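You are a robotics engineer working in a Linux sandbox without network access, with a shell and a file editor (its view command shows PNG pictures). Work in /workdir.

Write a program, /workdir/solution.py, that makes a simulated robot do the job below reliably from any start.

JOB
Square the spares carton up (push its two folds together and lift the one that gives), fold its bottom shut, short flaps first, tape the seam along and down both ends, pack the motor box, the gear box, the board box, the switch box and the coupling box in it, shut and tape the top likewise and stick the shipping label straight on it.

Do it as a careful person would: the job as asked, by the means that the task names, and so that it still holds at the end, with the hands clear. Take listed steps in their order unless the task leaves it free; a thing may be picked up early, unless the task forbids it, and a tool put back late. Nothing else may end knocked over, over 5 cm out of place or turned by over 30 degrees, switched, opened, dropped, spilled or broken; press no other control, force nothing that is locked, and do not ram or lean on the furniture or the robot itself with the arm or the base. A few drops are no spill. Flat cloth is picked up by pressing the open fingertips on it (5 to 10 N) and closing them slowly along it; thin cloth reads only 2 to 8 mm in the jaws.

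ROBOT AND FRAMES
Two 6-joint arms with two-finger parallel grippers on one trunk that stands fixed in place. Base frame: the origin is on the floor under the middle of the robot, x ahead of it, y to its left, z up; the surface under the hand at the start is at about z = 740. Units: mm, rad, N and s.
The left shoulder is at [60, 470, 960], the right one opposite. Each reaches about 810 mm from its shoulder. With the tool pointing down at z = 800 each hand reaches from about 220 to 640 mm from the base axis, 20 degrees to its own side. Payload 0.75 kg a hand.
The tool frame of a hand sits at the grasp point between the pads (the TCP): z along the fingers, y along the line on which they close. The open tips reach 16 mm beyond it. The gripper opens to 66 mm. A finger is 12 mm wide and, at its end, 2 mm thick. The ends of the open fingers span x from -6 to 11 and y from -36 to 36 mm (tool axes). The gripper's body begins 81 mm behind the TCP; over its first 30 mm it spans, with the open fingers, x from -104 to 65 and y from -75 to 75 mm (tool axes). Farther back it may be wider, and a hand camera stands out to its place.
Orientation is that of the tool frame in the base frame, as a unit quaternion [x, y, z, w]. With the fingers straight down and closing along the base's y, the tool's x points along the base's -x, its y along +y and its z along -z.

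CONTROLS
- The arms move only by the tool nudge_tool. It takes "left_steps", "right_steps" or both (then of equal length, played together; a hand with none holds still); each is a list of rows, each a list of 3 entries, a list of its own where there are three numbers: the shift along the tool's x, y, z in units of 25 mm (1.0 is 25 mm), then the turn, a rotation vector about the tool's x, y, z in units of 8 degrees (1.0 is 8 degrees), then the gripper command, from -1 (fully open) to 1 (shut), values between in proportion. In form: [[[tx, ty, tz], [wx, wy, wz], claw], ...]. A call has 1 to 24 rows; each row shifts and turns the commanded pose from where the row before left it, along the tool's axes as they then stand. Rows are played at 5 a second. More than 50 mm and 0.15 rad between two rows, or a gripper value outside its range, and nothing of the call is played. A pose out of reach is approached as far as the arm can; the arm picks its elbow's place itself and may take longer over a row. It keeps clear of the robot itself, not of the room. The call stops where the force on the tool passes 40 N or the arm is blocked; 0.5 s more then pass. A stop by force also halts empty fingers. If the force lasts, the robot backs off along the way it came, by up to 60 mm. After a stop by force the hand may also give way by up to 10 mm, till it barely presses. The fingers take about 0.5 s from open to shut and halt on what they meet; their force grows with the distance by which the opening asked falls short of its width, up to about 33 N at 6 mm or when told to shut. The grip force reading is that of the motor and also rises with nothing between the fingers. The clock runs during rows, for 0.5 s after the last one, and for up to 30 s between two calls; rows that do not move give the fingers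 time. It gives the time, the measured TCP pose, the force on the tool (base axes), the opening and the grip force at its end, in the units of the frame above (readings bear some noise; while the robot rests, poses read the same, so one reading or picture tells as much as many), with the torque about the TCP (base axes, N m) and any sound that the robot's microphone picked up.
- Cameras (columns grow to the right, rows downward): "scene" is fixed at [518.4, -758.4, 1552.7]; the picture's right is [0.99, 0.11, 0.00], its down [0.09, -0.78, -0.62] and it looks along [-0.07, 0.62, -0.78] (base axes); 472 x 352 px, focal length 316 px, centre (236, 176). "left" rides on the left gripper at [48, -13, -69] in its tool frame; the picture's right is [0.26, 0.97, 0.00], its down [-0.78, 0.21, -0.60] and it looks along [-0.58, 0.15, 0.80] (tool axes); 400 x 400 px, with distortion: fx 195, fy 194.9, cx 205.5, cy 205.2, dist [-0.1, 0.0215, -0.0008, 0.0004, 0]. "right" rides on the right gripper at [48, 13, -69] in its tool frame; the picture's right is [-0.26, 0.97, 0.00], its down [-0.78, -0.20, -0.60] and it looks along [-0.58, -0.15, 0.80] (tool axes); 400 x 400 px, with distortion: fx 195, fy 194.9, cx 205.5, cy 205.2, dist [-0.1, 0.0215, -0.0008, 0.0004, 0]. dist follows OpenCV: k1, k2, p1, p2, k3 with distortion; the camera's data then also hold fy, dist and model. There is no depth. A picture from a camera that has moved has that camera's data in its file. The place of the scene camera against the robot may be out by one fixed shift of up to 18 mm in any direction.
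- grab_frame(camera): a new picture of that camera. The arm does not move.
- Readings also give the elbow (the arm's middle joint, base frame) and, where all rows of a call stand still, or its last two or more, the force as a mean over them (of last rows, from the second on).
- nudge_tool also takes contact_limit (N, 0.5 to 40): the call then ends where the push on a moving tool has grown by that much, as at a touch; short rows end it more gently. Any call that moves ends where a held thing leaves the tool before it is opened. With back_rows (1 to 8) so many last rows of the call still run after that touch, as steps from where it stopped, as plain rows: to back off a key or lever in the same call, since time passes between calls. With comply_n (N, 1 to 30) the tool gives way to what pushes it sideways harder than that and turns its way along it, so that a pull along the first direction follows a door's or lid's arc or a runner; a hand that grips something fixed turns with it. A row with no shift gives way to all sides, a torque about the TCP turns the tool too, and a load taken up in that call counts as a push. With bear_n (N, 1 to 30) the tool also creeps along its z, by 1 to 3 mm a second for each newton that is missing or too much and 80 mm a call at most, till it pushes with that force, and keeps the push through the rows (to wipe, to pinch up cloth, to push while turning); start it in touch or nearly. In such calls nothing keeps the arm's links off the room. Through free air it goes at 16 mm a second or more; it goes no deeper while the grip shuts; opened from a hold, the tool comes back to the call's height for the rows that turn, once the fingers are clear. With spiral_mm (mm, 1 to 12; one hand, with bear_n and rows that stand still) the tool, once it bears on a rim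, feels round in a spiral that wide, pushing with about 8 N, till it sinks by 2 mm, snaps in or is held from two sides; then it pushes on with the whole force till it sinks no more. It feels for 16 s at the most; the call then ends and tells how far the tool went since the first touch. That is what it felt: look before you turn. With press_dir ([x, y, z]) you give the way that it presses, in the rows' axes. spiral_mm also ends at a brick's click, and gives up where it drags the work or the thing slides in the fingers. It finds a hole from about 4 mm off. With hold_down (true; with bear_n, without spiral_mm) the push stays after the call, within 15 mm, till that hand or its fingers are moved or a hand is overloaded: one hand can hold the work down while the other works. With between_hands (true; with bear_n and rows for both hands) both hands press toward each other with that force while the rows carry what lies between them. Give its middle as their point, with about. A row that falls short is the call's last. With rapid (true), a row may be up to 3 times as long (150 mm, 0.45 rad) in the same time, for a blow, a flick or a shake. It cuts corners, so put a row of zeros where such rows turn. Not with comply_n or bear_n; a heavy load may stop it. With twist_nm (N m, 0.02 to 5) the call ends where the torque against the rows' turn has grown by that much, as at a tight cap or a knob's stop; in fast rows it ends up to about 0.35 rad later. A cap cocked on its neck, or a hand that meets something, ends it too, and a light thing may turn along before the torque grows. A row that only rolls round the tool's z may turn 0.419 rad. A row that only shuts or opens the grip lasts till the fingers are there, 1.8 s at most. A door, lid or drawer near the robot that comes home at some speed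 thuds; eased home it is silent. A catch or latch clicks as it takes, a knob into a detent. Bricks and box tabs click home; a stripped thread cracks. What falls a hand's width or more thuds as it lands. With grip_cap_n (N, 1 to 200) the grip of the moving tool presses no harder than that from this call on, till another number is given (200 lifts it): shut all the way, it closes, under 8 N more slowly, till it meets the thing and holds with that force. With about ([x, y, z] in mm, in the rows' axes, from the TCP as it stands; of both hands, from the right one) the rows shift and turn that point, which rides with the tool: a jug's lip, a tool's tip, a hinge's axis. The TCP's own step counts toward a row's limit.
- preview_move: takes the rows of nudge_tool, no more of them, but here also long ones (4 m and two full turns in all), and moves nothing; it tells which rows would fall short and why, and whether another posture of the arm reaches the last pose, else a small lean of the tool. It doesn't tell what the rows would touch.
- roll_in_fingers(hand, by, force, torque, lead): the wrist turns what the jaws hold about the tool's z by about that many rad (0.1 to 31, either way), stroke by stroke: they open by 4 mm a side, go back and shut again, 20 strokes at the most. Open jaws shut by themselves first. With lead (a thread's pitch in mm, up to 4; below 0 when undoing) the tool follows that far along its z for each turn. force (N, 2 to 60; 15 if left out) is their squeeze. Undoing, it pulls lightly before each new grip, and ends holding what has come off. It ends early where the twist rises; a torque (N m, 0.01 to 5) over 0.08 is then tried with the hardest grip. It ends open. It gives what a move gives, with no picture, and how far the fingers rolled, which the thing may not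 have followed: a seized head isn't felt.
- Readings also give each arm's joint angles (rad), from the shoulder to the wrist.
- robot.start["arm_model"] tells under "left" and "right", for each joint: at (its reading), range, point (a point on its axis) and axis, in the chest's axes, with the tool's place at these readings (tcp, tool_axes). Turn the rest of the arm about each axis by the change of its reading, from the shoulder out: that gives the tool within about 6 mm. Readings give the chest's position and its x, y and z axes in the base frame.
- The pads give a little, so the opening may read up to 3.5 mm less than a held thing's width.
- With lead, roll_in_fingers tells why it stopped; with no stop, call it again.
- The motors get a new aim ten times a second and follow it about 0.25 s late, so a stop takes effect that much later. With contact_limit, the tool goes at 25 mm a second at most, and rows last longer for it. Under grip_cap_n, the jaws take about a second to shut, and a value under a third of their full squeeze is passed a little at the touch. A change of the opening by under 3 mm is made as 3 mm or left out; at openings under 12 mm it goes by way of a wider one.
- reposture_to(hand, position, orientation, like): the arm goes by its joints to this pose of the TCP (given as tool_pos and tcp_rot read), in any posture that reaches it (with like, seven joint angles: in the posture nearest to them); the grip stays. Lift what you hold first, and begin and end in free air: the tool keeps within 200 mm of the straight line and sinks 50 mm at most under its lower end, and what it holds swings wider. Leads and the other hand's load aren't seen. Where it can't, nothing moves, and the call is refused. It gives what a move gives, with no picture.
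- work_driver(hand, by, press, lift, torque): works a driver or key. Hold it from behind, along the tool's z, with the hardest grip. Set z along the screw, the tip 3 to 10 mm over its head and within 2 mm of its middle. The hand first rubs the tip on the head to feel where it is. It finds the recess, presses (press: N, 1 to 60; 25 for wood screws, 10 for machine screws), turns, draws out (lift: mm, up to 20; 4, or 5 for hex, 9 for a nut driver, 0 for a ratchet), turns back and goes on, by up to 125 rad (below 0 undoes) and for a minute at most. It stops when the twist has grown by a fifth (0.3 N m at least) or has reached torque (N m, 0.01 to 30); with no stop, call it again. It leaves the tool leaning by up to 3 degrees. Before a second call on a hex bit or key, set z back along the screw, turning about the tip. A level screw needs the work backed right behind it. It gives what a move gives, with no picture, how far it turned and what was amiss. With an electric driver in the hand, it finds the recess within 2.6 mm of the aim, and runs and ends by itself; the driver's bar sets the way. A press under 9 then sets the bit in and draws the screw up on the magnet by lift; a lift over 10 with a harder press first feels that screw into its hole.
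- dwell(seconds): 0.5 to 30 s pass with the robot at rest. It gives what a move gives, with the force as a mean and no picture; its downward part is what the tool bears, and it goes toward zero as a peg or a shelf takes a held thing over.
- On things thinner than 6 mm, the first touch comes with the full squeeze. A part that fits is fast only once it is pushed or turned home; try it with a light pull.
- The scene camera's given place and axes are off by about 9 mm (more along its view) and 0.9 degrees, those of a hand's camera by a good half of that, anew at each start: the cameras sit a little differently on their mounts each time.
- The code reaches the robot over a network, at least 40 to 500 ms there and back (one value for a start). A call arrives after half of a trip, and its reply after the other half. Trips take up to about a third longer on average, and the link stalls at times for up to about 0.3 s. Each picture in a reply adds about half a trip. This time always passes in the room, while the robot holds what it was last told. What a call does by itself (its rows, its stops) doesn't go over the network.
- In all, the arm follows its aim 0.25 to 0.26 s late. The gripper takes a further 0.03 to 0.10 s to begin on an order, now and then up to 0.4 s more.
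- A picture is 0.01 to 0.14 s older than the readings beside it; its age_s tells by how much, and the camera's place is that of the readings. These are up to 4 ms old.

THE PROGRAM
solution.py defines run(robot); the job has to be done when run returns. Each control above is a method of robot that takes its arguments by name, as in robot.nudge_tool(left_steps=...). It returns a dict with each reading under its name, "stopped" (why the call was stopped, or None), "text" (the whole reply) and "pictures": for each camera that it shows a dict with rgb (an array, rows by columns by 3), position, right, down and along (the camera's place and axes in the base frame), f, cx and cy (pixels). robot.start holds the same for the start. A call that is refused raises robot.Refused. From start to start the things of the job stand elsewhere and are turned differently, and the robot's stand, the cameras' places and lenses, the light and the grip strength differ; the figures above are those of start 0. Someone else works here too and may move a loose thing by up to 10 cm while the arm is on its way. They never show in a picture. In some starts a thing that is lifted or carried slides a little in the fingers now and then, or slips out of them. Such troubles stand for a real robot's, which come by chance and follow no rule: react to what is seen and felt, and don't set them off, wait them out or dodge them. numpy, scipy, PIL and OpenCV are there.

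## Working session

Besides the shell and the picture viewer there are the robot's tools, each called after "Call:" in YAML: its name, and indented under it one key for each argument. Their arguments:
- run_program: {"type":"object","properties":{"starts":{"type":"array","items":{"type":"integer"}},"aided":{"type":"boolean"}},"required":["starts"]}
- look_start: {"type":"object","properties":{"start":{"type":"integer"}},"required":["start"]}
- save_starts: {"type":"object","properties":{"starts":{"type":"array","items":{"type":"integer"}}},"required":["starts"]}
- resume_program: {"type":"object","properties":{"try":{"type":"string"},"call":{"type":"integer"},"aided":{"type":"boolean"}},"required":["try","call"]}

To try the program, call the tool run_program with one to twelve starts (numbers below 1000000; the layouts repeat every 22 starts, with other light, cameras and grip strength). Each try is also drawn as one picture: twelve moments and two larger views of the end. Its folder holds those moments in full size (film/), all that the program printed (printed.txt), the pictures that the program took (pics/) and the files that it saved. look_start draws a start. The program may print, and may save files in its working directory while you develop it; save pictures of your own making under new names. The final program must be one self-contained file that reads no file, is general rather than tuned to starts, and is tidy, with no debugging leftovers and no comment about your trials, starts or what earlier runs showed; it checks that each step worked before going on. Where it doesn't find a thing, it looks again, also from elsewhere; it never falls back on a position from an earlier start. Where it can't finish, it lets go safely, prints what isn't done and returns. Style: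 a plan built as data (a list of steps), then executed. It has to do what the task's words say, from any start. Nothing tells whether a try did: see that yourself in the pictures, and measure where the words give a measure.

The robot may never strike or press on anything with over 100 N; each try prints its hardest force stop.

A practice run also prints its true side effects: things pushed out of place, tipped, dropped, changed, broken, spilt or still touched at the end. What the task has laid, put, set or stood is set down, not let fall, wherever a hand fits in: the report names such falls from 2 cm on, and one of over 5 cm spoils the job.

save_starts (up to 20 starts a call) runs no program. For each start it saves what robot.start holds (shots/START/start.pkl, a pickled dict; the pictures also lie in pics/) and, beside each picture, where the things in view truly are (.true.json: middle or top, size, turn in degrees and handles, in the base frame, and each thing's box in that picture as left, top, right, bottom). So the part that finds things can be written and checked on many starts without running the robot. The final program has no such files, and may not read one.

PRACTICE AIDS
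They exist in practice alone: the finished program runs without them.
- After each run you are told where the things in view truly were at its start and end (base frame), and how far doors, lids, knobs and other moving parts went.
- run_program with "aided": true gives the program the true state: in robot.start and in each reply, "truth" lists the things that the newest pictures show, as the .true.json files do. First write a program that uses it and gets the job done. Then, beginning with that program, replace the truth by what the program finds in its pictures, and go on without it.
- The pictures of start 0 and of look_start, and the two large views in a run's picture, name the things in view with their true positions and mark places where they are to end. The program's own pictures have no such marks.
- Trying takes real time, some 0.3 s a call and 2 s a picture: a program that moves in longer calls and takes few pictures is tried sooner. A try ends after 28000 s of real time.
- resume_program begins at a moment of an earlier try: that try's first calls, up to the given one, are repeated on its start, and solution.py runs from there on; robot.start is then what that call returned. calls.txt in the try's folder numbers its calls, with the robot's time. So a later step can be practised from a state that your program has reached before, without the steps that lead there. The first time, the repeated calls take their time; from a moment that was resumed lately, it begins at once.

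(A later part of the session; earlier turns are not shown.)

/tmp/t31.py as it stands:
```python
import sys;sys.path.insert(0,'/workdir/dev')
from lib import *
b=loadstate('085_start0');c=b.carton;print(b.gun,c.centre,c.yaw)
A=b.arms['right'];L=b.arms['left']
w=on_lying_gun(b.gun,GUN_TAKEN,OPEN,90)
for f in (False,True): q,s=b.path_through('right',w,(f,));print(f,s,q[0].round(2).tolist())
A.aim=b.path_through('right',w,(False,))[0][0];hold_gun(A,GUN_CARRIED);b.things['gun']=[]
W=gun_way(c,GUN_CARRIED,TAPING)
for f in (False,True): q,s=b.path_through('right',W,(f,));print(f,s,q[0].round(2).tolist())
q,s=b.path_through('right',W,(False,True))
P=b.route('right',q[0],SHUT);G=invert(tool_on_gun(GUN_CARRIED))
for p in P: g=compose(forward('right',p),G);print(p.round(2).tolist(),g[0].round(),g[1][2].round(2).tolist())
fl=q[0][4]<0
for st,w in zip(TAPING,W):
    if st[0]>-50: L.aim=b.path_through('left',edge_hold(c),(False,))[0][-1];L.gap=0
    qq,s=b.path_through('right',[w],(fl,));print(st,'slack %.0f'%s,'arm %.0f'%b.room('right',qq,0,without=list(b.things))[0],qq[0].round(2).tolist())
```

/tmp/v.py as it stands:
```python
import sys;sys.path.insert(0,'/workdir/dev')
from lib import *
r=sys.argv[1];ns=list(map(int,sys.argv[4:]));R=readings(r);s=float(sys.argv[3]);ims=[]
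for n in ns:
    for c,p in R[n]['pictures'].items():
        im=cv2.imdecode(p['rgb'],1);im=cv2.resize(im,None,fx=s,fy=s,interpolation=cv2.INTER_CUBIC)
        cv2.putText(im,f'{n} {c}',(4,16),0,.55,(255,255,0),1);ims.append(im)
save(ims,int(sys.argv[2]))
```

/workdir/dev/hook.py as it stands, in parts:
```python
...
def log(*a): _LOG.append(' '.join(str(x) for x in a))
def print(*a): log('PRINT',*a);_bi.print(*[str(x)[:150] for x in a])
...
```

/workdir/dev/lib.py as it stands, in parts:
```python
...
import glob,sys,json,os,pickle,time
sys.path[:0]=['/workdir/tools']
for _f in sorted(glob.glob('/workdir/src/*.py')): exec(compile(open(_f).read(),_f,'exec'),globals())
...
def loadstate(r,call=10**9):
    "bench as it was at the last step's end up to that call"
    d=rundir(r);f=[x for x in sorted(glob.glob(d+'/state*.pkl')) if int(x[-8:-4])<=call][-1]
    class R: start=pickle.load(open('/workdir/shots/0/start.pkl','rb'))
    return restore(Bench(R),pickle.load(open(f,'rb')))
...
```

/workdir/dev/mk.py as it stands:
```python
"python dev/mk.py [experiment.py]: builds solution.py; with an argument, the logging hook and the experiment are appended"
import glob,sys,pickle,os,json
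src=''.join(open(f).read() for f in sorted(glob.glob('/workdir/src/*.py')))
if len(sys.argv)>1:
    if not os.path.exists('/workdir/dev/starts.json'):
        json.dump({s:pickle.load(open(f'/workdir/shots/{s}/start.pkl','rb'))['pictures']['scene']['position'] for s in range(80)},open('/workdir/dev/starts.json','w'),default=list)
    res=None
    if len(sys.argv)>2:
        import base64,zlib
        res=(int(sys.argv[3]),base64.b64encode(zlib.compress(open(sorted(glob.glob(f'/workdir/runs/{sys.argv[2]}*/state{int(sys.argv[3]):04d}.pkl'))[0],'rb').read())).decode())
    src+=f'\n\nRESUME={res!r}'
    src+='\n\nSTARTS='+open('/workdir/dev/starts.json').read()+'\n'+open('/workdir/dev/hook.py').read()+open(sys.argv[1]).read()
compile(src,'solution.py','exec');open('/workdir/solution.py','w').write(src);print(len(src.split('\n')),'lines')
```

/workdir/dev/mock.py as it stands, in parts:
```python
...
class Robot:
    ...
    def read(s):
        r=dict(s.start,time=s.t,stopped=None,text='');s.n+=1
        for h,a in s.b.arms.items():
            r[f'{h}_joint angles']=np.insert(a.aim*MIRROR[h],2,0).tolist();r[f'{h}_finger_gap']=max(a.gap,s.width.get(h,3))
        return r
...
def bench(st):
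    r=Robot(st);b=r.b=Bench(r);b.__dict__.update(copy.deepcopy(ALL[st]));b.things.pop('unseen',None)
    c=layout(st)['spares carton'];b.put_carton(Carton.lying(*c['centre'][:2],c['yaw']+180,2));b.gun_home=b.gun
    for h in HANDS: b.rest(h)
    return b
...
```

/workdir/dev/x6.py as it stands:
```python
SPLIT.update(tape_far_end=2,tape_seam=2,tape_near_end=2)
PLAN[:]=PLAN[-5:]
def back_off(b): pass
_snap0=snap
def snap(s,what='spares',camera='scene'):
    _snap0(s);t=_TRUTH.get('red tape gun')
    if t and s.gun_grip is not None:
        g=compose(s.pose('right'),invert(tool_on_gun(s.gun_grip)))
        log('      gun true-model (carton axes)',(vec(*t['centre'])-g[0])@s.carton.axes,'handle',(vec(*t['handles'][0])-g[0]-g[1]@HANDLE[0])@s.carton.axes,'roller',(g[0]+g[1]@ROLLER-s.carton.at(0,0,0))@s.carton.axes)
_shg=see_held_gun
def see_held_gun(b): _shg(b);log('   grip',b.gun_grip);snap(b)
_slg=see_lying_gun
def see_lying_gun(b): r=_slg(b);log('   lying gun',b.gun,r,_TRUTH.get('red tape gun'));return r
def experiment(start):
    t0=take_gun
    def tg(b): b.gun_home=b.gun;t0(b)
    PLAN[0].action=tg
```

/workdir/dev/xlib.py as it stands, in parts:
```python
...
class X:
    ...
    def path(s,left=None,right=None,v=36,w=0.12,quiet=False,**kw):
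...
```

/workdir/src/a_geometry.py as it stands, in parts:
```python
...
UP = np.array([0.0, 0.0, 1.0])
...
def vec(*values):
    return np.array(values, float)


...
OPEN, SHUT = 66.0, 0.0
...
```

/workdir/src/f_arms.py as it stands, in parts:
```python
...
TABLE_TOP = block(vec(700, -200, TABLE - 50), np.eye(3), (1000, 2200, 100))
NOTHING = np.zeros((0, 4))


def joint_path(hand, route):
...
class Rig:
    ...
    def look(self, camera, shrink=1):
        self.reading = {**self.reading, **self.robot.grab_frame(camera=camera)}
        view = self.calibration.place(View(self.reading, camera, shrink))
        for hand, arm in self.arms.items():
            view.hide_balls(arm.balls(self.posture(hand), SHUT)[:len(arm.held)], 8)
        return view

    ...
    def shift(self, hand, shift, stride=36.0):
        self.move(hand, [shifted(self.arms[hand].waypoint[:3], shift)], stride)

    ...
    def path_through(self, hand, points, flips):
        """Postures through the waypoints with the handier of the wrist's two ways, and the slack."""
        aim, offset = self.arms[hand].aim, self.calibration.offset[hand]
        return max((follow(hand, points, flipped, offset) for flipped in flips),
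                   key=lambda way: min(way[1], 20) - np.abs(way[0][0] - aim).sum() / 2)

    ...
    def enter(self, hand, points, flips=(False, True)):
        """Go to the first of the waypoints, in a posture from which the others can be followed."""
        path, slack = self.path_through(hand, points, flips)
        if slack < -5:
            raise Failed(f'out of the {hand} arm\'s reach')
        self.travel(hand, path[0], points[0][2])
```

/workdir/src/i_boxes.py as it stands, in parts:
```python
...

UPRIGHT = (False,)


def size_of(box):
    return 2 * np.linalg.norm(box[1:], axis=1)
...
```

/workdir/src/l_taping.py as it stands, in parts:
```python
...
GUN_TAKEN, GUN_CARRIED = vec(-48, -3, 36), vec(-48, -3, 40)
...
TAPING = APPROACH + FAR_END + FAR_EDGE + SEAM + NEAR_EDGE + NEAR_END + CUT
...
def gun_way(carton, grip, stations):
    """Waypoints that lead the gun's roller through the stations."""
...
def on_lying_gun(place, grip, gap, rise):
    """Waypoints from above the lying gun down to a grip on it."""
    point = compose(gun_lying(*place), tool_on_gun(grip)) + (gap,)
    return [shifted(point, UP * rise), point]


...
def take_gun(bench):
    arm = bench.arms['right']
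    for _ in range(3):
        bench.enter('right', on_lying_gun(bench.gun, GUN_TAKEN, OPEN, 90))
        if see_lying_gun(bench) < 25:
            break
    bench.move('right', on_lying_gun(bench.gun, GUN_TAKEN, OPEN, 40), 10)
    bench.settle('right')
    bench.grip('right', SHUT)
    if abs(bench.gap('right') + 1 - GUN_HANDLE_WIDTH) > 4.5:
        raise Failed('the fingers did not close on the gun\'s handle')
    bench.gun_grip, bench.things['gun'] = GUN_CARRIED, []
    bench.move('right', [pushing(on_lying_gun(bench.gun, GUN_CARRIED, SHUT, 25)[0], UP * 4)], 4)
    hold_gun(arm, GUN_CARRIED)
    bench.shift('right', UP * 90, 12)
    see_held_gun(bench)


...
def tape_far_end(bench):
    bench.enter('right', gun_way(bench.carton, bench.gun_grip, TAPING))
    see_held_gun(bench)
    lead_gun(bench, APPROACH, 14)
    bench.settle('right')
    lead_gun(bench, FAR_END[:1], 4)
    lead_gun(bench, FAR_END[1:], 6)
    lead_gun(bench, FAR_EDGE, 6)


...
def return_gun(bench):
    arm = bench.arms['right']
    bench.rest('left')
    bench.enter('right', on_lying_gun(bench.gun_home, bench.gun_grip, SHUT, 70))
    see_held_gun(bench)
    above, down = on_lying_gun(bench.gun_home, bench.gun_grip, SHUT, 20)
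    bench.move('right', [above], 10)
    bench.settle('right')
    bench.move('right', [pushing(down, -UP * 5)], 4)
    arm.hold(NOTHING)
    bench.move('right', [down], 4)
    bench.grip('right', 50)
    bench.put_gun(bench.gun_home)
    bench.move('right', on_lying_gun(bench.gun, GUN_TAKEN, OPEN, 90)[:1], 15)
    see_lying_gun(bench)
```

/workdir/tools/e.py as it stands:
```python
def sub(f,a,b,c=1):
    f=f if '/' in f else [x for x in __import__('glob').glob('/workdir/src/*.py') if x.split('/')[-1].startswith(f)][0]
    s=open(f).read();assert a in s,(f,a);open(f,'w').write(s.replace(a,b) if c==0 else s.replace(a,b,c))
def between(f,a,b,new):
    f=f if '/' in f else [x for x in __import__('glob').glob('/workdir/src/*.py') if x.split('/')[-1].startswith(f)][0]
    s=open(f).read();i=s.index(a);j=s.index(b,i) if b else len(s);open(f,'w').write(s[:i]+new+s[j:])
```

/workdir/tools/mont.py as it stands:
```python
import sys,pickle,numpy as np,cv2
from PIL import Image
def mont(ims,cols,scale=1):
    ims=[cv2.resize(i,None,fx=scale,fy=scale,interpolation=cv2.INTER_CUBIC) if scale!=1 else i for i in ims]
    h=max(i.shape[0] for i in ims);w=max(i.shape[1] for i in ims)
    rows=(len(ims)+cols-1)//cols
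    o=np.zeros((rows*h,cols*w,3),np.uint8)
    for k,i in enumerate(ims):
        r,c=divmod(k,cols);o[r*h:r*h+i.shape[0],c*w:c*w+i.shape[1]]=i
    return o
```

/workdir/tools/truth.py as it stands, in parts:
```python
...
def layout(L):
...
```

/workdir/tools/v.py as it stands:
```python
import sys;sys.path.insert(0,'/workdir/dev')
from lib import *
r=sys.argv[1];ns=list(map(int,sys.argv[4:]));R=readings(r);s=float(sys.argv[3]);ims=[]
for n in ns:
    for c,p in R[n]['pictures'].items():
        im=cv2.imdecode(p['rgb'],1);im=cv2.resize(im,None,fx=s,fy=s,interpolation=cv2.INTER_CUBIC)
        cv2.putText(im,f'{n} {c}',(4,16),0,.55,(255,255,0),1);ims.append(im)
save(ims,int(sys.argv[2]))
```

```bash
cd /workdir && grep -n -i "repos\|def flip\|def cross" dev/xlib.py dev/e2[3-9].py dev/e3[0-2].py | cut -c1-260; grep -n "def enter" -A22 dev/xlib.py | cut -c1-220; python tools/v.py 086 3 1.3 251 257 258
```

```text
dev/xlib.py:153:    def repost(s,h,p,M,flip=False):
dev/xlib.py:155:        s.last=s.r.reposture_to(hand=h,position=list(map(float,a)),orientation=Rot.from_matrix(A).as_quat().tolist(),like=list(map(float,uncanon(h,q))));s.n+=1
dev/xlib.py:163:        s.repost(h,*P[0],bool(np.argmax(ms)))
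dev/e23.py:61:    x.repost(h,*T(-165,250,62),True);x.learn(h);x.go(h,*T(-165,250,62));x.pic('scene','s2');gtruth(x,B);x.carton();x.mark('up')
dev/e24.py:56:    x.jpath(h,[[-.1,-.1,1.7,1.5,.35,0]]);x.repost(h,*fk(h,V(-.1,-.1,1.7,1.6,-.35,0))[:2],True)
157:    def enter(s,h,poses,g=None,**kw):
158-        "go to poses[0] in a posture from which all the poses can be followed"
159-        P=[x[:2] for x in poses];m=margin(h,s.qw[h],[s.cmd[h]]+P)
160-        if m>.1: return s.go(h,*P[0],g,**kw)
161-        ms=[margin(h,ik(h,*P[0],f)[0],P) for f in(0,1)];print('  posture margins',round(m,2),np.round(ms,2).tolist())
162-        if max(ms)<0: raise Stop
163-        s.repost(h,*P[0],bool(np.argmax(ms)))
164-        if g is not None and g!=s.g[h]: s.grip(h,g,quiet=True)
165-    def pic(s,c,name=None):
166-        x=s.r.grab_frame(camera=c);s.n+=1;s.note(x);s.fresh={t['name']:t for t in x.get('truth',[]) or []}
167-        p=x['pictures'][c]
168-        for l in x['text'].split('\n'):
169-            if 'heard' in l: print('   >> (pic)',l)
170-        if name:
171-            cv2.imwrite(f'{name}.png',p['rgb'][...,::-1])
172-            d={k:(v.tolist() if hasattr(v,'tolist') else v) for k,v in p.items() if k!='rgb'}
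173-            d['est']={h:[a.tolist() for a in s.pose(h)] for h in HANDS};d['truth']=x.get('truth');d['read']={k:v for k,v in s.last.items() if k.startswith(('left','right'))}
174-            json.dump(d,open(f'{name}.json','w'))
175-        return p
176-    def carton(s,tag=''):
177-        print('  carton',tag,'; '.join((f"{t['name'][14:].replace('bottom flap','B').replace('top flap','T')} {t['now']:.0f}" if 'now' in t else f"{t['name'][14:]} {t.get('centre',t.get('top'))} yaw {t['yaw']} tilt {
178-CAM={'left':V(48,-13,-69),'right':V(48,13,-69)}
179-def look(h,eye,target,up):
```

View /workdir/v/a.png

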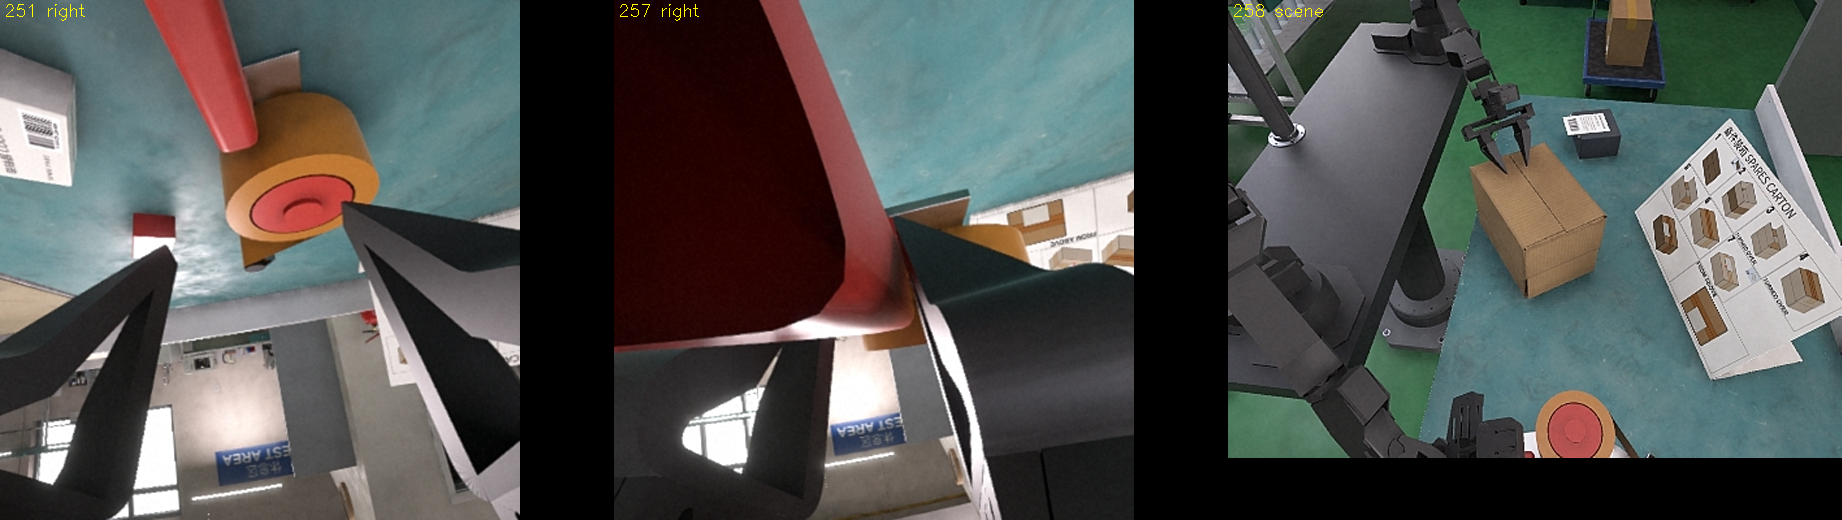

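```bash
cd /workdir && cat tools/truth.py | head -30; cat > /tmp/t32.py <<'E'
import sys;sys.path.insert(0,'/workdir/dev')
from lib import *
from truth import layout
b=loadstate('085_start0');c=b.carton
for L in range(22):
    T=layout(L);t=T.get('red tape gun')
    if not t: print(L,'none');continue
    g=vec(*t['centre'][:2],t['yaw']);w=on_lying_gun(g,GUN_TAKEN,OPEN,90)
    print(L,g,[(f,round(s),q[-1].round(1).tolist()) for f in(0,1) for q,s in [b.path_through('right',w,(f,))]])
E
python /tmp/t32.py
```

```text
import json,os,numpy as np
def layout(L):
    T={}
    for i in range(L%22,200,22):
        if not os.path.exists(f'/workdir/shots/{i}'):continue
        for c in ['scene','right','left']:
            for t in json.load(open(f'/workdir/shots/{i}/pics/000_{c}.true.json'))['things']: T[t['name']]=t
    if 'spares carton' not in T:
        t=T['spares carton inside'];a=np.radians(t['yaw']);c=np.array(t['top'][:2])+44*np.array([-np.sin(a),np.cos(a)])
        T['spares carton']=dict(centre=[round(c[0]),round(c[1]),742],yaw=t['yaw'],size=[240,101,4])
    return T
0 none
1 none
2 none
3 none
4 none
5 none
6 none
7 [ 524. -596.   10.] [(0, 56, [-0.5, 0.5, 2.1, 1.6, 0.4, -2.2]), (1, 49, [-0.5, 0.5, 2.1, -1.6, -0.4, 1.0])]
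8 none
9 none
10 none
11 none
12 none
13 [ 424. -696.   10.] [(0, 94, [-0.9, 0.5, 2.1, 1.3, 0.6, -2.3]), (1, 87, [-0.9, 0.5, 2.1, -1.8, -0.6, 0.9])]
14 none
15 none
16 none
17 none
18 none
19 none
20 none
21 none
```

```bash
cd /workdir && cat > /tmp/t32.py <<'E'
import sys;sys.path.insert(0,'/workdir/dev')
from lib import *
from truth import layout
b=loadstate('085_start0');c=b.carton
for L in range(22):
    T=layout(L);k=T['spares carton']
    out=[]
    for d in ((0,-390),(34,-430),(100,-390)):
        g=vec(k['centre'][0]+d[0],k['centre'][1]+d[1],10);w=on_lying_gun(g,GUN_TAKEN,OPEN,90)
        out+=[(round(s),round(q[-1][3],1)) for f in(0,1) for q,s in [b.path_through('right',w,(f,))]]
    print(L,k['centre'][:2],k['yaw'],out)
for r in sorted(glob.glob('runs/06[456]*')):
    try: s=loadstate(os.path.basename(r));print(r,s.gun)
    except Exception as e: pass
E
python /tmp/t32.py 2>&1 | sed 's/np.float64//g'
```

```text
0 [420.0, -255.0] -71.0 [(84, (1.5)), (77, (-1.6)), (88, (1.3)), (81, (-1.8)), (69, (1.4)), (62, (-1.8))]
1 [490.0, -125.0] -90.0 [(36, (2.2)), (29, (-1.0)), (45, (1.8)), (38, (-1.3)), (27, (1.6)), (20, (-1.6))]
2 [418.0, -255.0] -84.0 [(84, (1.5)), (77, (-1.6)), (88, (1.3)), (81, (-1.8)), (70, (1.4)), (63, (-1.8))]
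3 [459.0, -259.0] -96.0 [(78, (1.5)), (71, (-1.7)), (85, (1.2)), (78, (-1.9)), (69, (1.2)), (62, (-1.9))]
4 [423.0, -209.0] -82.0 [(74, (1.8)), (67, (-1.4)), (76, (1.5)), (69, (-1.6)), (57, (1.6)), (50, (-1.6))]
5 [447.0, -242.0] -106.0 [(76, (1.6)), (69, (-1.6)), (81, (1.3)), (74, (-1.8)), (64, (1.3)), (57, (-1.8))]
6 [366.0, -274.0] -68.0 [(96, (1.4)), (90, (-1.7)), (100, (1.3)), (93, (-1.9)), (81, (1.4)), (74, (-1.7))]
7 [500.0, -209.0] -68.0 [(60, (1.6)), (53, (-1.5)), (67, (1.3)), (60, (-1.8)), (53, (1.2)), (46, (-1.9))]
8 [490.0, -175.0] -90.0 [(53, (1.9)), (46, (-1.3)), (58, (1.5)), (51, (-1.6)), (42, (1.4)), (35, (-1.8))]
9 [455.0, -124.0] -100.0 [(41, (2.3)), (34, (-0.9)), (50, (1.9)), (43, (-1.2)), (30, (1.9)), (23, (-1.3))]
10 [441.0, -346.0] -88.0 [(104, (1.1)), (97, (-2.0)), (101, (1.0)), (101, (-2.1)), (95, (1.0)), (92, (-2.1))]
11 [445.0, -220.0] -108.0 [(72, (1.7)), (65, (-1.4)), (75, (1.4)), (68, (-1.7)), (57, (1.4)), (50, (-1.7))]
12 [479.0, -377.0] -70.0 [(103, (1.0)), (103, (-2.1)), (78, (0.9)), (78, (-2.3)), (71, (0.9)), (71, (-2.3))]
13 [426.0, -266.0] -86.0 [(85, (1.5)), (78, (-1.7)), (90, (1.3)), (83, (-1.9)), (72, (1.3)), (65, (-1.8))]
14 [414.0, -289.0] -78.0 [(92, (1.4)), (85, (-1.8)), (98, (1.2)), (91, (-1.9)), (80, (1.2)), (73, (-1.9))]
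15 [361.0, -123.0] -69.0 [(-13, (2.3)), (55, (-0.8)), (32, (2.1)), (60, (-1.1)), (40, (2.3)), (33, (-0.9))]
16 [503.0, -168.0] -89.0 [(49, (1.9)), (42, (-1.3)), (55, (1.5)), (48, (-1.6)), (40, (1.3)), (33, (-1.8))]
17 [452.0, -308.0] -72.0 [(91, (1.3)), (84, (-1.9)), (101, (1.1)), (94, (-2.0)), (85, (1.1)), (78, (-2.1))]
18 [447.0, -268.0] -82.0 [(82, (1.4)), (75, (-1.7)), (88, (1.2)), (81, (-1.9)), (72, (1.2)), (65, (-1.9))]
19 [345.0, -236.0] -78.0 [(59, (1.6)), (88, (-1.5)), (95, (1.4)), (88, (-1.7)), (76, (1.6)), (69, (-1.5))]
20 [383.0, -243.0] -78.0 [(83, (1.6)), (82, (-1.5)), (90, (1.4)), (83, (-1.7)), (71, (1.5)), (64, (-1.6))]
21 [520.0, -334.0] -109.0 [(95, (1.1)), (88, (-2.1)), (81, (0.9)), (81, (-2.2)), (69, (0.8)), (69, (-2.3))]
runs/064_start0 [ 526.8 -641.7   11.9]
runs/064_start15 [ 464.4 -593.1   11.2]
runs/064_start16 [ 577.4 -545.8   11.4]
runs/064_start2 [ 521.3 -649.    10.7]
runs/064_start4 [ 525.9 -597.9   10.7]
runs/064_start5 [ 469.5 -648.1   10.2]
runs/065_start10 None
runs/065_start12 None
runs/065_start24 None
runs/066_start0 [ 528.2 -640.9   11.2]
runs/066_start10 [ 470.2 -740.5   11.2]
runs/066_start12 [ 478.7 -741.1   11. ]
runs/066_start15 [ 465.2 -593.5   11.4]
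runs/066_start16 [ 576.3 -545.1   11.1]
runs/066_start2 [ 520.8 -648.2   10.5]
runs/066_start21 [ 470.7 -748.8   10.3]
runs/066_start4 [ 524.8 -599.2    9.4]
```

```bash
cd /workdir && sed -i "s/A.aim=b.path_through('right',w,(False,))/A.aim=b.path_through('right',w,(True,))/" /tmp/t31.py && python /tmp/t31.py | head -40 | tail -36 | cut -c1-120
```

```text
True 48.42986018847402 [0.52, -0.09, 1.61, 2.71, -0.7, -0.16]
[-0.62, 0.35, 1.97, -2.21, -0.56, 1.59] [ 528. -641.  856.] [-0.07, 0.0, 1.0]
[-0.57, 0.33, 1.95, -2.02, -0.57, 1.52] [ 557. -623.  887.] [0.05, 0.04, 1.0]
[-0.53, 0.32, 1.94, -1.83, -0.57, 1.45] [ 583. -607.  921.] [0.17, 0.08, 0.98]
[-0.49, 0.3, 1.93, -1.65, -0.58, 1.39] [ 606. -592.  957.] [0.29, 0.13, 0.95]
[-0.44, 0.28, 1.91, -1.46, -0.58, 1.32] [ 624. -580.  994.] [0.39, 0.19, 0.9]
[-0.4, 0.27, 1.9, -1.27, -0.59, 1.25] [ 639. -569. 1031.] [0.49, 0.24, 0.84]
[-0.36, 0.25, 1.88, -1.08, -0.59, 1.18] [ 649. -560. 1067.] [0.57, 0.3, 0.76]
[-0.31, 0.23, 1.87, -0.89, -0.6, 1.12] [ 656. -554. 1102.] [0.63, 0.37, 0.68]
[-0.27, 0.22, 1.86, -0.7, -0.6, 1.05] [ 660. -549. 1135.] [0.68, 0.44, 0.59]
[-0.22, 0.2, 1.84, -0.51, -0.61, 0.98] [ 660. -547. 1164.] [0.71, 0.51, 0.5]
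[-0.18, 0.18, 1.83, -0.32, -0.61, 0.92] [ 658. -547. 1190.] [0.71, 0.58, 0.4]
[-0.14, 0.17, 1.82, -0.13, -0.62, 0.85] [ 654. -548. 1212.] [0.69, 0.65, 0.32]
[-0.09, 0.15, 1.8, 0.06, -0.62, 0.78] [ 649. -550. 1229.] [0.65, 0.72, 0.23]
[-0.05, 0.13, 1.79, 0.25, -0.63, 0.71] [ 643. -552. 1241.] [0.59, 0.79, 0.16]
[-0.01, 0.12, 1.78, 0.41, -0.63, 0.66] [ 637. -553. 1248.] [0.53, 0.84, 0.11]
[0.03, 0.1, 1.76, 0.58, -0.64, 0.6] [ 632. -553. 1250.] [0.45, 0.89, 0.06]
[0.06, 0.09, 1.75, 0.74, -0.64, 0.54] [ 626. -552. 1249.] [0.36, 0.93, 0.02]
[0.1, 0.07, 1.74, 0.9, -0.65, 0.48] [ 621. -549. 1245.] [0.26, 0.96, -0.0]
[0.14, 0.06, 1.73, 1.07, -0.65, 0.42] [ 616. -544. 1239.] [0.16, 0.99, -0.02]
[0.18, 0.04, 1.72, 1.23, -0.66, 0.36] [ 612. -535. 1229.] [0.05, 1.0, -0.02]
[0.22, 0.03, 1.7, 1.4, -0.66, 0.31] [ 607. -524. 1218.] [-0.07, 1.0, -0.03]
[0.25, 0.02, 1.69, 1.56, -0.67, 0.25] [ 602. -508. 1206.] [-0.18, 0.98, -0.02]
[0.29, 0.0, 1.68, 1.72, -0.67, 0.19] [ 597. -490. 1193.] [-0.3, 0.96, -0.01]
[0.33, -0.01, 1.67, 1.89, -0.67, 0.13] [ 591. -467. 1179.] [-0.41, 0.91, -0.0]
[0.37, -0.03, 1.66, 2.05, -0.68, 0.07] [ 584. -441. 1167.] [-0.51, 0.86, 0.01]
[0.41, -0.04, 1.65, 2.22, -0.68, 0.01] [ 575. -411. 1156.] [-0.61, 0.79, 0.02]
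[0.44, -0.06, 1.63, 2.38, -0.69, -0.04] [ 564. -378. 1147.] [-0.7, 0.71, 0.02]
[0.48, -0.07, 1.62, 2.54, -0.69, -0.1] [ 550. -343. 1141.] [-0.78, 0.63, 0.01]
[0.52, -0.09, 1.61, 2.71, -0.7, -0.16] [ 534. -307. 1138.] [-0.85, 0.53, -0.0]
(-160, 62, 58, 0, 0) slack 60 arm 121 [0.52, -0.09, 1.61, 2.71, -0.7, -0.16]
(-156, -43, 62, 0, 0) slack 52 arm 87 [0.47, -0.05, 1.89, 2.62, -0.4, 0.02]
(-143, -53, 65, 0, 0) slack 48 arm 85 [0.46, -0.04, 1.89, 2.71, -0.38, -0.03]
(-136, -53, 65, 6.5, 0) slack 50 arm 79 [0.48, -0.04, 1.9, 2.67, -0.39, 0.02]
(-136, -8, 64, 6.5, 0) slack 53 arm 88 [0.5, -0.08, 1.79, 2.74, -0.52, -0.07]
(-133, 3, 63, 6, 3.5) slack 61 arm 87 [0.52, -0.08, 1.76, 2.71, -0.56, -0.05]
```

```bash
cd /workdir && python - <<'E'
import sys;sys.path.insert(0,'/workdir/tools')
from e import *
sub('l_taping',"bench.enter('right', on_lying_gun(bench.gun, GUN_TAKEN, OPEN, 90))","bench.enter('right', on_lying_gun(bench.gun, GUN_TAKEN, OPEN, 90), FLIPPED)")
sub('l_taping',"bench.enter('right', gun_way(bench.carton, bench.gun_grip, TAPING))","bench.enter('right', gun_way(bench.carton, bench.gun_grip, TAPING), FLIPPED)")
sub('l_taping',"bench.enter('right', on_lying_gun(bench.gun_home, bench.gun_grip, SHUT, 70))","bench.enter('right', on_lying_gun(bench.gun_home, bench.gun_grip, SHUT, 70), FLIPPED)")
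sub('l_taping',"    bench.shift('right', UP * 90, 12)\n    see_held_gun(bench)\n","    bench.shift('right', UP * 90, 12)\n")
sub('i_boxes',"UPRIGHT = (False,)\n\n\n","")
sub('f_arms',"NOTHING = np.zeros((0, 4))\n","NOTHING = np.zeros((0, 4))\nUPRIGHT, FLIPPED = (False,), (True,)\n")
s=open('dev/x6.py').read()
s=s.replace("def see_held_gun(b): _shg(b);log('   grip',b.gun_grip);snap(b)","def see_held_gun(b): b.look('left');snap(b)")
open('dev/x6.py','w').write(s)
E
python dev/mk.py dev/x6.py 085_start0 249
```

```text
2419 lines
```

Call:
resume_program:
  try: "085_start0"
  call: 249
  aided: true

```text
start 0: the program ran to its end; ended at 573 s after 60 calls; force stops 0; side effects: none; picture: runs/087_start0/film.png
truly, at the start (base frame, mm): spares carton middle [420.0, -255.0, 742.0], turned -71.0 degrees; motor box middle [376.0, -40.0, 763.0], turned -94.0 degrees; spares carton inside top [378.0, -269.0, 828.0], turned -71.0 degrees; gear box middle [441.0, 102.0, 756.0], turned 21.0 degrees; board box middle [501.0, -26.0, 751.0], turned -78.0 degrees; switch box middle [379.0, 196.0, 753.0], turned 48.0 degrees; coupling box middle [593.0, -156.0, 755.0], turned 106.0 degrees; shipping label middle [557.0, 163.0, 815.0], turned -75.0 degrees; spares carton left bottom flap middle [323.0, -251.0, 749.0], turned to 0.0 degrees (shut 90.0, open 0.0); spares carton left wall middle [408.0, -221.0, 749.0], turned to 2.0 degrees (shut 90.0, open 0.0); spares carton front bottom flap middle [331.0, -286.0, 742.0], turned to 0.0 degrees (shut 90.0, open 0.0); spares carton left top flap middle [493.0, -192.0, 749.0], turned to 0.0 degrees (shut 90.0, open 0.0); spares carton front top flap middle [508.0, -223.0, 742.0], turned to 0.0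 degrees (shut 90.0, open 0.0); spares carton back bottom flap middle [388.0, -446.0, 752.0], turned to 0.0 degrees (shut 90.0, open 0.0); spares carton back wall middle [476.0, -415.0, 752.0], turned to 178.0 degrees (shut 90.0, open 0.0); label feeder middle [582.0, 169.0, 777.0], turned -75.0 degrees
truly, at the end (base frame, mm): spares carton middle [384.0, -251.0, 876.0], turned -55.0 degrees; spares carton inside top [454.0, -201.0, 921.0], turned -55.0 degrees; switch box middle [642.0, -774.0, 753.0], turned -28.0 degrees; coupling box middle [492.0, -776.0, 755.0], turned 145.0 degrees; shipping label middle [557.0, 163.0, 815.0], turned -75.0 degrees; red tape gun middle [530.0, -634.0, 769.0], turned 15.0 degrees; spares carton right wall middle [527.0, -303.0, 876.0], turned to 87.7 degrees (shut 90.0, open 0.0); spares carton right top flap middle [526.0, -304.0, 787.0], turned to 0.0 degrees (shut 90.0, open 0.0); spares carton right bottom flap middle [503.0, -267.0, 923.0], turned to 90.0 degrees (shut 90.0, open 0.0); spares carton front top flap middle [385.0, -250.0, 783.0], turned to 2.0 degrees (shut 90.0, open 0.0)
truly, parts that move: spares carton left bottom flap turns from 90 (shut) to 0 (open) degrees: 0 at the start, 0 to 90 on the way, 90 at the end; spares carton left wall turns from 90 (shut) to 0 (open) degrees: 2 at the start, 2 to 87.7 on the way, 87.7 at the end; spares carton front bottom flap turns from 90 (shut) to 0 (open) degrees: 0 at the start, 0 to 90.3 on the way, 90.2 at the end; spares carton left top flap turns from 90 (shut) to 0 (open) degrees: 0 at the start, 0 to 0 on the way, 0 at the end; spares carton front top flap turns from 90 (shut) to 0 (open) degrees: 0 at the start, 0 to 2.6 on the way, 2 at the end; spares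 carton back bottom flap turns from 90 (shut) to 0 (open) degrees: 0 at the start, 0 to 90.3 on the way, 90.2 at the end; spares carton back wall turns from 90 (shut) to 0 (open) degrees: 178 at the start, 92.3 to 178 on the way, 92.3 at the end; spares carton right bottom flap turns from 90 (shut) to 0 (open) degrees: 90 at the start, 90 to 90 on the way, 90 at the end
done
```

```bash
cd /workdir && dev/p 087 260
```

```text
/workdir/runs/087_start0
START 0
resumed; lags [array([ 0.7,  1.3, -1.9]), array([-1.3,  1.2,  1.5])]
== take the tape gun () call 249 t468
   lying gun [ 527.3 -643.8   12.3] 3.7204460403546693 {'name': 'red tape gun', 'centre': [524.0, -646.0, 769.0], 'size': [307.0, 125.0, 58.0], 'yaw': 10.0, 'tilt': 0, 'foot_top_z': [740.0, 798.0], 'handles': [[435.0, -679.0, 769.0]]}
#254 t478 take_gun:2107 | r lag(-1,-2,0) r0 g66.1 F(0,0,0) est(2,0,0) rd8
#255 t480 settle:1163 take_gun:2108 | r lag(-1,-1,-1) r0 g66.1 F(0,0,0) est(2,0,0) rd7
#256 t481 grip:1156 take_gun:2109 | r lag(0,0,-1) r0 g21.8 F(0,0,0) est(1,0,0) rd5
#257 t484 take_gun:2113 | r lag(2,1,1) r0 g21.8 F(0,0,4) est(3,-1,3) rd14
#258 t486 take_gun:2115 | r lag(2,2,3) r1 g21.8 F(0,0,0) est(0,0,-1) rd11
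   cpu 0 site [ 452.6 -194.1  119.6]
MARK 258
== tape the bottom () call 258 t486
    snap 262:  [384, -250, 876] y-55.0 t90; backB 90; frontB 90; frontT 2; leftB 90; leftW 88; rightB 90; rightW 88
      gun true-model (carton axes) [0.7 6.4 1. ] handle [3.2 3.2 5. ] roller [-164.2   -3.5   69.1]
#263 t497 lead_gun:2119 | r lag(1,2,8) r2 g21.8 F(0,0,0) est(0,0,-2) rd2
    snap 264:  [384, -250, 876] y-55.0 t90; backB 90; frontB 90; frontT 2; leftB 90; leftW 88; rightB 90; rightW 88
      gun true-model (carton axes) [-0.1  6.3 -0.9] handle [1.7 2.8 3.6] roller [-158.7   -5.2  -34.3]
#265 t499 lead_gun:2119 | r lag(1,2,7) r1 g21.8 F(0,0,0) est(0,0,-2) rd3
    snap 266:  [384, -250, 876] y-55.0 t90; backB 90; frontB 90; frontT 2; leftB 90; leftW 88; rightB 90; rightW 88
      gun true-model (carton axes) [-0.9  5.9 -0.8] handle [1.7 3.5 3.7] roller [-145.7   -5.6  -45.4]
#267 t501 settle:1163 tape_far_end:2126 | r lag(1,-1,1) r0 g21.8 F(0,0,0) est(-1,0,-2) rd2
#268 t502 lead_gun:2119 | r lag(2,-2,0) r4 g22.7 F(-4,5,0) est(-5,4,2) rd11
    snap 269:  [385, -249, 876] y-55.0 t90; backB 90; frontB 90; leftB 90; leftW 88; rightB 90; rightW 88
      gun true-model (carton axes) [-2.7  6.8  1.6] handle [5.3 1.8 0.5] roller [-129.1   -1.8  -55.7]
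   >> heard: rip t 505.1
#270 t505 lead_gun:2119 | r lag(-2,6,-5) r4 g22.7 F(-4,5,0) est(-5,3,2) rd13
    snap 271:  [385, -249, 876] y-55.0 t90; backB 90; frontB 90; leftB 90; leftW 88; rightB 90; rightW 88
      gun true-model (carton axes) [-2.1  5.3  1.7] handle [6.3 2.8 0.8] roller [-118.5   -3.   -15.8]
#272 t507 lead_gun:2119 | r lag(0,-3,-18) r4 g22.7 F(-2,3,-6) est(-4,2,0) rd12
    snap 273:  [385, -249, 876] y-55.0 t90; backB 90; frontB 90; leftB 90; leftW 88; rightB 90; rightW 88
      gun true-model (carton axes) [-2.8  4.3  0.3] handle [ 6.3  5.7 -1.5] roller [-117.3    9.8  -10.9]
   >> heard: rip, rip t 511.5
#274 t512 lead_gun:2119 | r lag(-3,1,-12) r2 g24.4 F(-1,1,-8) est(0,0,-6) rd8
    snap 275:  [383, -251, 876] y-55.0 t90; backB 90; frontB 90; frontT 3; leftB 90; leftW 88; rightB 90; rightW 88
      gun true-model (carton axes) [-5.9  4.6  6.3] handle [ 8.4  2.8 -1.8] roller [-42.4   7.5  -1.9]
   cpu 0 site [ 452.6 -194.1  119.6]
MARK 275
== tape the bottom () call 275 t512
#276 t514 tape_seam:2133 | l lag(0,0,-2) r0 g45.9 F(0,0,0) est(0,0,0) rd6
    snap 277:  [383, -251, 876] y-55.0 t90; backB 90; frontB 90; frontT 3; leftB 90; leftW 88; rightB 90; rightW 88
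      gun true-model (carton axes) [-6.1  4.3  5. ] handle [ 8.   2.5 -3. ] roller [-42.9   6.6  -0.5]
#278 t518 tape_seam:2135 | l lag(2,2,2) r0 g0.0 F(0,0,0) est(0,-1,-1) rd4
    snap 279:  [383, -251, 876] y-55.0 t90; backB 90; frontB 90; frontT 2; leftB 90; leftW 88; rightB 90; rightW 88
      gun true-model (carton axes) [-7.2  4.7  4.2] handle [ 7.   2.7 -3.9] roller [-41.7   5.8   0.3]
#280 t520 tape_seam:2136 | l lag(1,1,-1) r1 g0.0 F(0,0,-12) est(2,-4,-12) rd22
    snap 281:  [383, -251, 876] y-55.0 t90; backB 90; frontB 90; frontT 3; leftB 90; leftW 88; rightB 90; rightW 88
      gun true-model (carton axes) [-6.2  5.1  6.5] handle [ 7.7  2.4 -1.8] roller [-40.9   6.   -1.1]
   >> heard: snap t 526.1
#282 t526 lead_gun:2119 | r lag(-4,1,-15) r3 g24.1 F(-1,1,-8) est(0,0,-4) rd13
    snap 283:  [383, -251, 876] y-55.0 t90; backB 90; frontB 90; frontT 3; leftB 90; leftW 88; rightB 90; rightW 88
      gun true-model (carton axes) [-3.3  4.7  6.5] handle [ 7.3  2.8 -5.3] roller [109.2   8.6  -7.3]
#284 t528 lead_gun:2119 | r lag(-1,-2,-15) r3 g23.8 F(0,0,-8) est(0,0,-4) rd11
    snap 285:  [383, -251, 876] y-55.0 t90; backB 90; frontB 90; frontT 2; leftB 90; leftW 88; rightB 90; rightW 88
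      gun true-model (carton axes) [-2.3  4.   5. ] handle [ 6.4  1.9 -5.7] roller [121.    8.9  -8.1]
   cpu 0 site [ 452.6 -194.1  119.6]
MARK 285
== tape the bottom () call 285 t528
#286 t532 lead_gun:2119 | r lag(17,-16,-5) r4 g22.1 F(3,-5,-4) est(0,-1,-4) rd15
    snap 287:  [383, -251, 876] y-55.0 t90; backB 90; frontB 90; frontT 2; leftB 90; leftW 88; rightB 90; rightW 88
      gun true-model (carton axes) [-2.4  5.5  0.8] handle [ 2.3  3.  -2.6] roller [106.2   7.6   5.4]
#288 t535 lead_gun:2119 | r lag(21,-19,4) r6 g22.1 F(4,-5,0) est(0,0,-3) rd15
    snap 289:  [383, -251, 876] y-55.0 t90; backB 90; frontB 90; frontT 2; leftB 90; leftW 88; rightB 90; rightW 88
      gun true-model (carton axes) [-1.6  5.  -0.6] handle [ 2.5  3.5 -3.2] roller [101.6   8.    7.7]
   >> heard: rip, rip t 537.7
#290 t538 lead_gun:2119 | r lag(21,-18,16) r8 g24.9 F(4,-5,0) est(-1,-2,-8) rd8
    snap 291:  [383, -251, 876] y-55.0 t90; backB 90; frontB 90; frontT 2; leftB 90; leftW 88; rightB 90; rightW 88
      gun true-model (carton axes) [-0.8  6.5  9.4] handle [ 3.3  2.2 -8. ] roller [ 97.3   2.6 -22.6]
#292 t541 lead_gun:2119 | r lag(4,-4,1) r2 g22.4 F(0,0,0) est(-1,0,-3) rd7
    snap 293:  [383, -251, 876] y-55.0 t90; backB 90; frontB 90; frontT 2; leftB 90; leftW 88; rightB 90; rightW 88
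      gun true-model (carton axes) [-5.   8.3  0.1] handle [ 1.   4.2 -4.8] roller [133.    1.8   5.8]
#294 t545 lead_gun:2119 | r lag(0,0,-4) r1 g21.8 F(0,0,0) est(0,0,-2) rd15
    snap 295:  [383, -251, 876] y-55.0 t90; backB 90; frontB 90; frontT 2; leftB 90; leftW 88; rightB 90; rightW 88
      gun true-model (carton axes) [-4.4  8.2 -4.6] handle [ 1.6  5.2 -3.9] roller [67.4  2.3 72.3]
#296 t548 tape_near_end:2144 | l lag(2,3,-1) r0 g0.0 F(0,0,0) est(0,-1,-1) rd5
    snap 297:  [384, -251, 876] y-55.0 t90; backB 90; frontB 90; frontT 2; leftB 90; leftW 88; rightB 90; rightW 88
      gun true-model (carton axes) [-3.2  8.5 -4.1] handle [ 1.6  5.3 -3.5] roller [66.6  2.2 71.6]
   cpu 0 site [ 452.6 -194.1  119.6]
MARK 297
== put the tape gun back () call 297 t548
   >> heard: snap t 557.6
    snap 302:  [384, -251, 876] y-55.0 t90; frontT 2; rightB 90; rightW 88
      gun true-model (carton axes) [-1.3 -2.6  6.9] handle [-0.6  1.4  1.6] roller [-504.5   91.3  -85. ]
#303 t563 return_gun:2153 | r lag(0,-2,6) r1 g21.6 F(0,0,0) est(2,0,-3) rd2
#304 t565 settle:1163 return_gun:2154 | r lag(1,4,-1) r0 g21.6 F(0,0,0) est(-2,0,-1) rd9
#305 t566 return_gun:2155 | r lag(-2,4,-5) r1 g21.6 F(0,0,-5) est(0,0,-5) rd19
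#306 t568 return_gun:2157 | r lag(-2,3,-5) r2 g21.6 F(0,0,0) est(2,-1,0) rd18
#307 t570 grip:1156 return_gun:2158 | r lag(-2,4,-5) r1 g49.6 F(0,0,0) est(3,-1,-1) rd1
#308 t572 return_gun:2160 | r lag(1,3,-5) r0 g66.1 F(0,0,0) est(-1,0,-1) rd6
   lying gun [ 530.5 -631.9   15. ] 11.995668670642132 {'name': 'red tape gun', 'centre': [530.0, -634.0, 769.0], 'size': [307.0, 125.0, 58.0], 'yaw': 15.0, 'tilt': 0, 'foot_top_z': [740.0, 798.0], 'handles': [[443.0, -674.0, 769.0]]}
   cpu 0 site [ 452.6 -194.1  119.6]
MARK 309
PRINT done
```

```bash
cd /workdir && python tools/v.py 087 4 1 261 262 269 271 273 275 283 285 287 291 295 302
```

```text
(no output)
```

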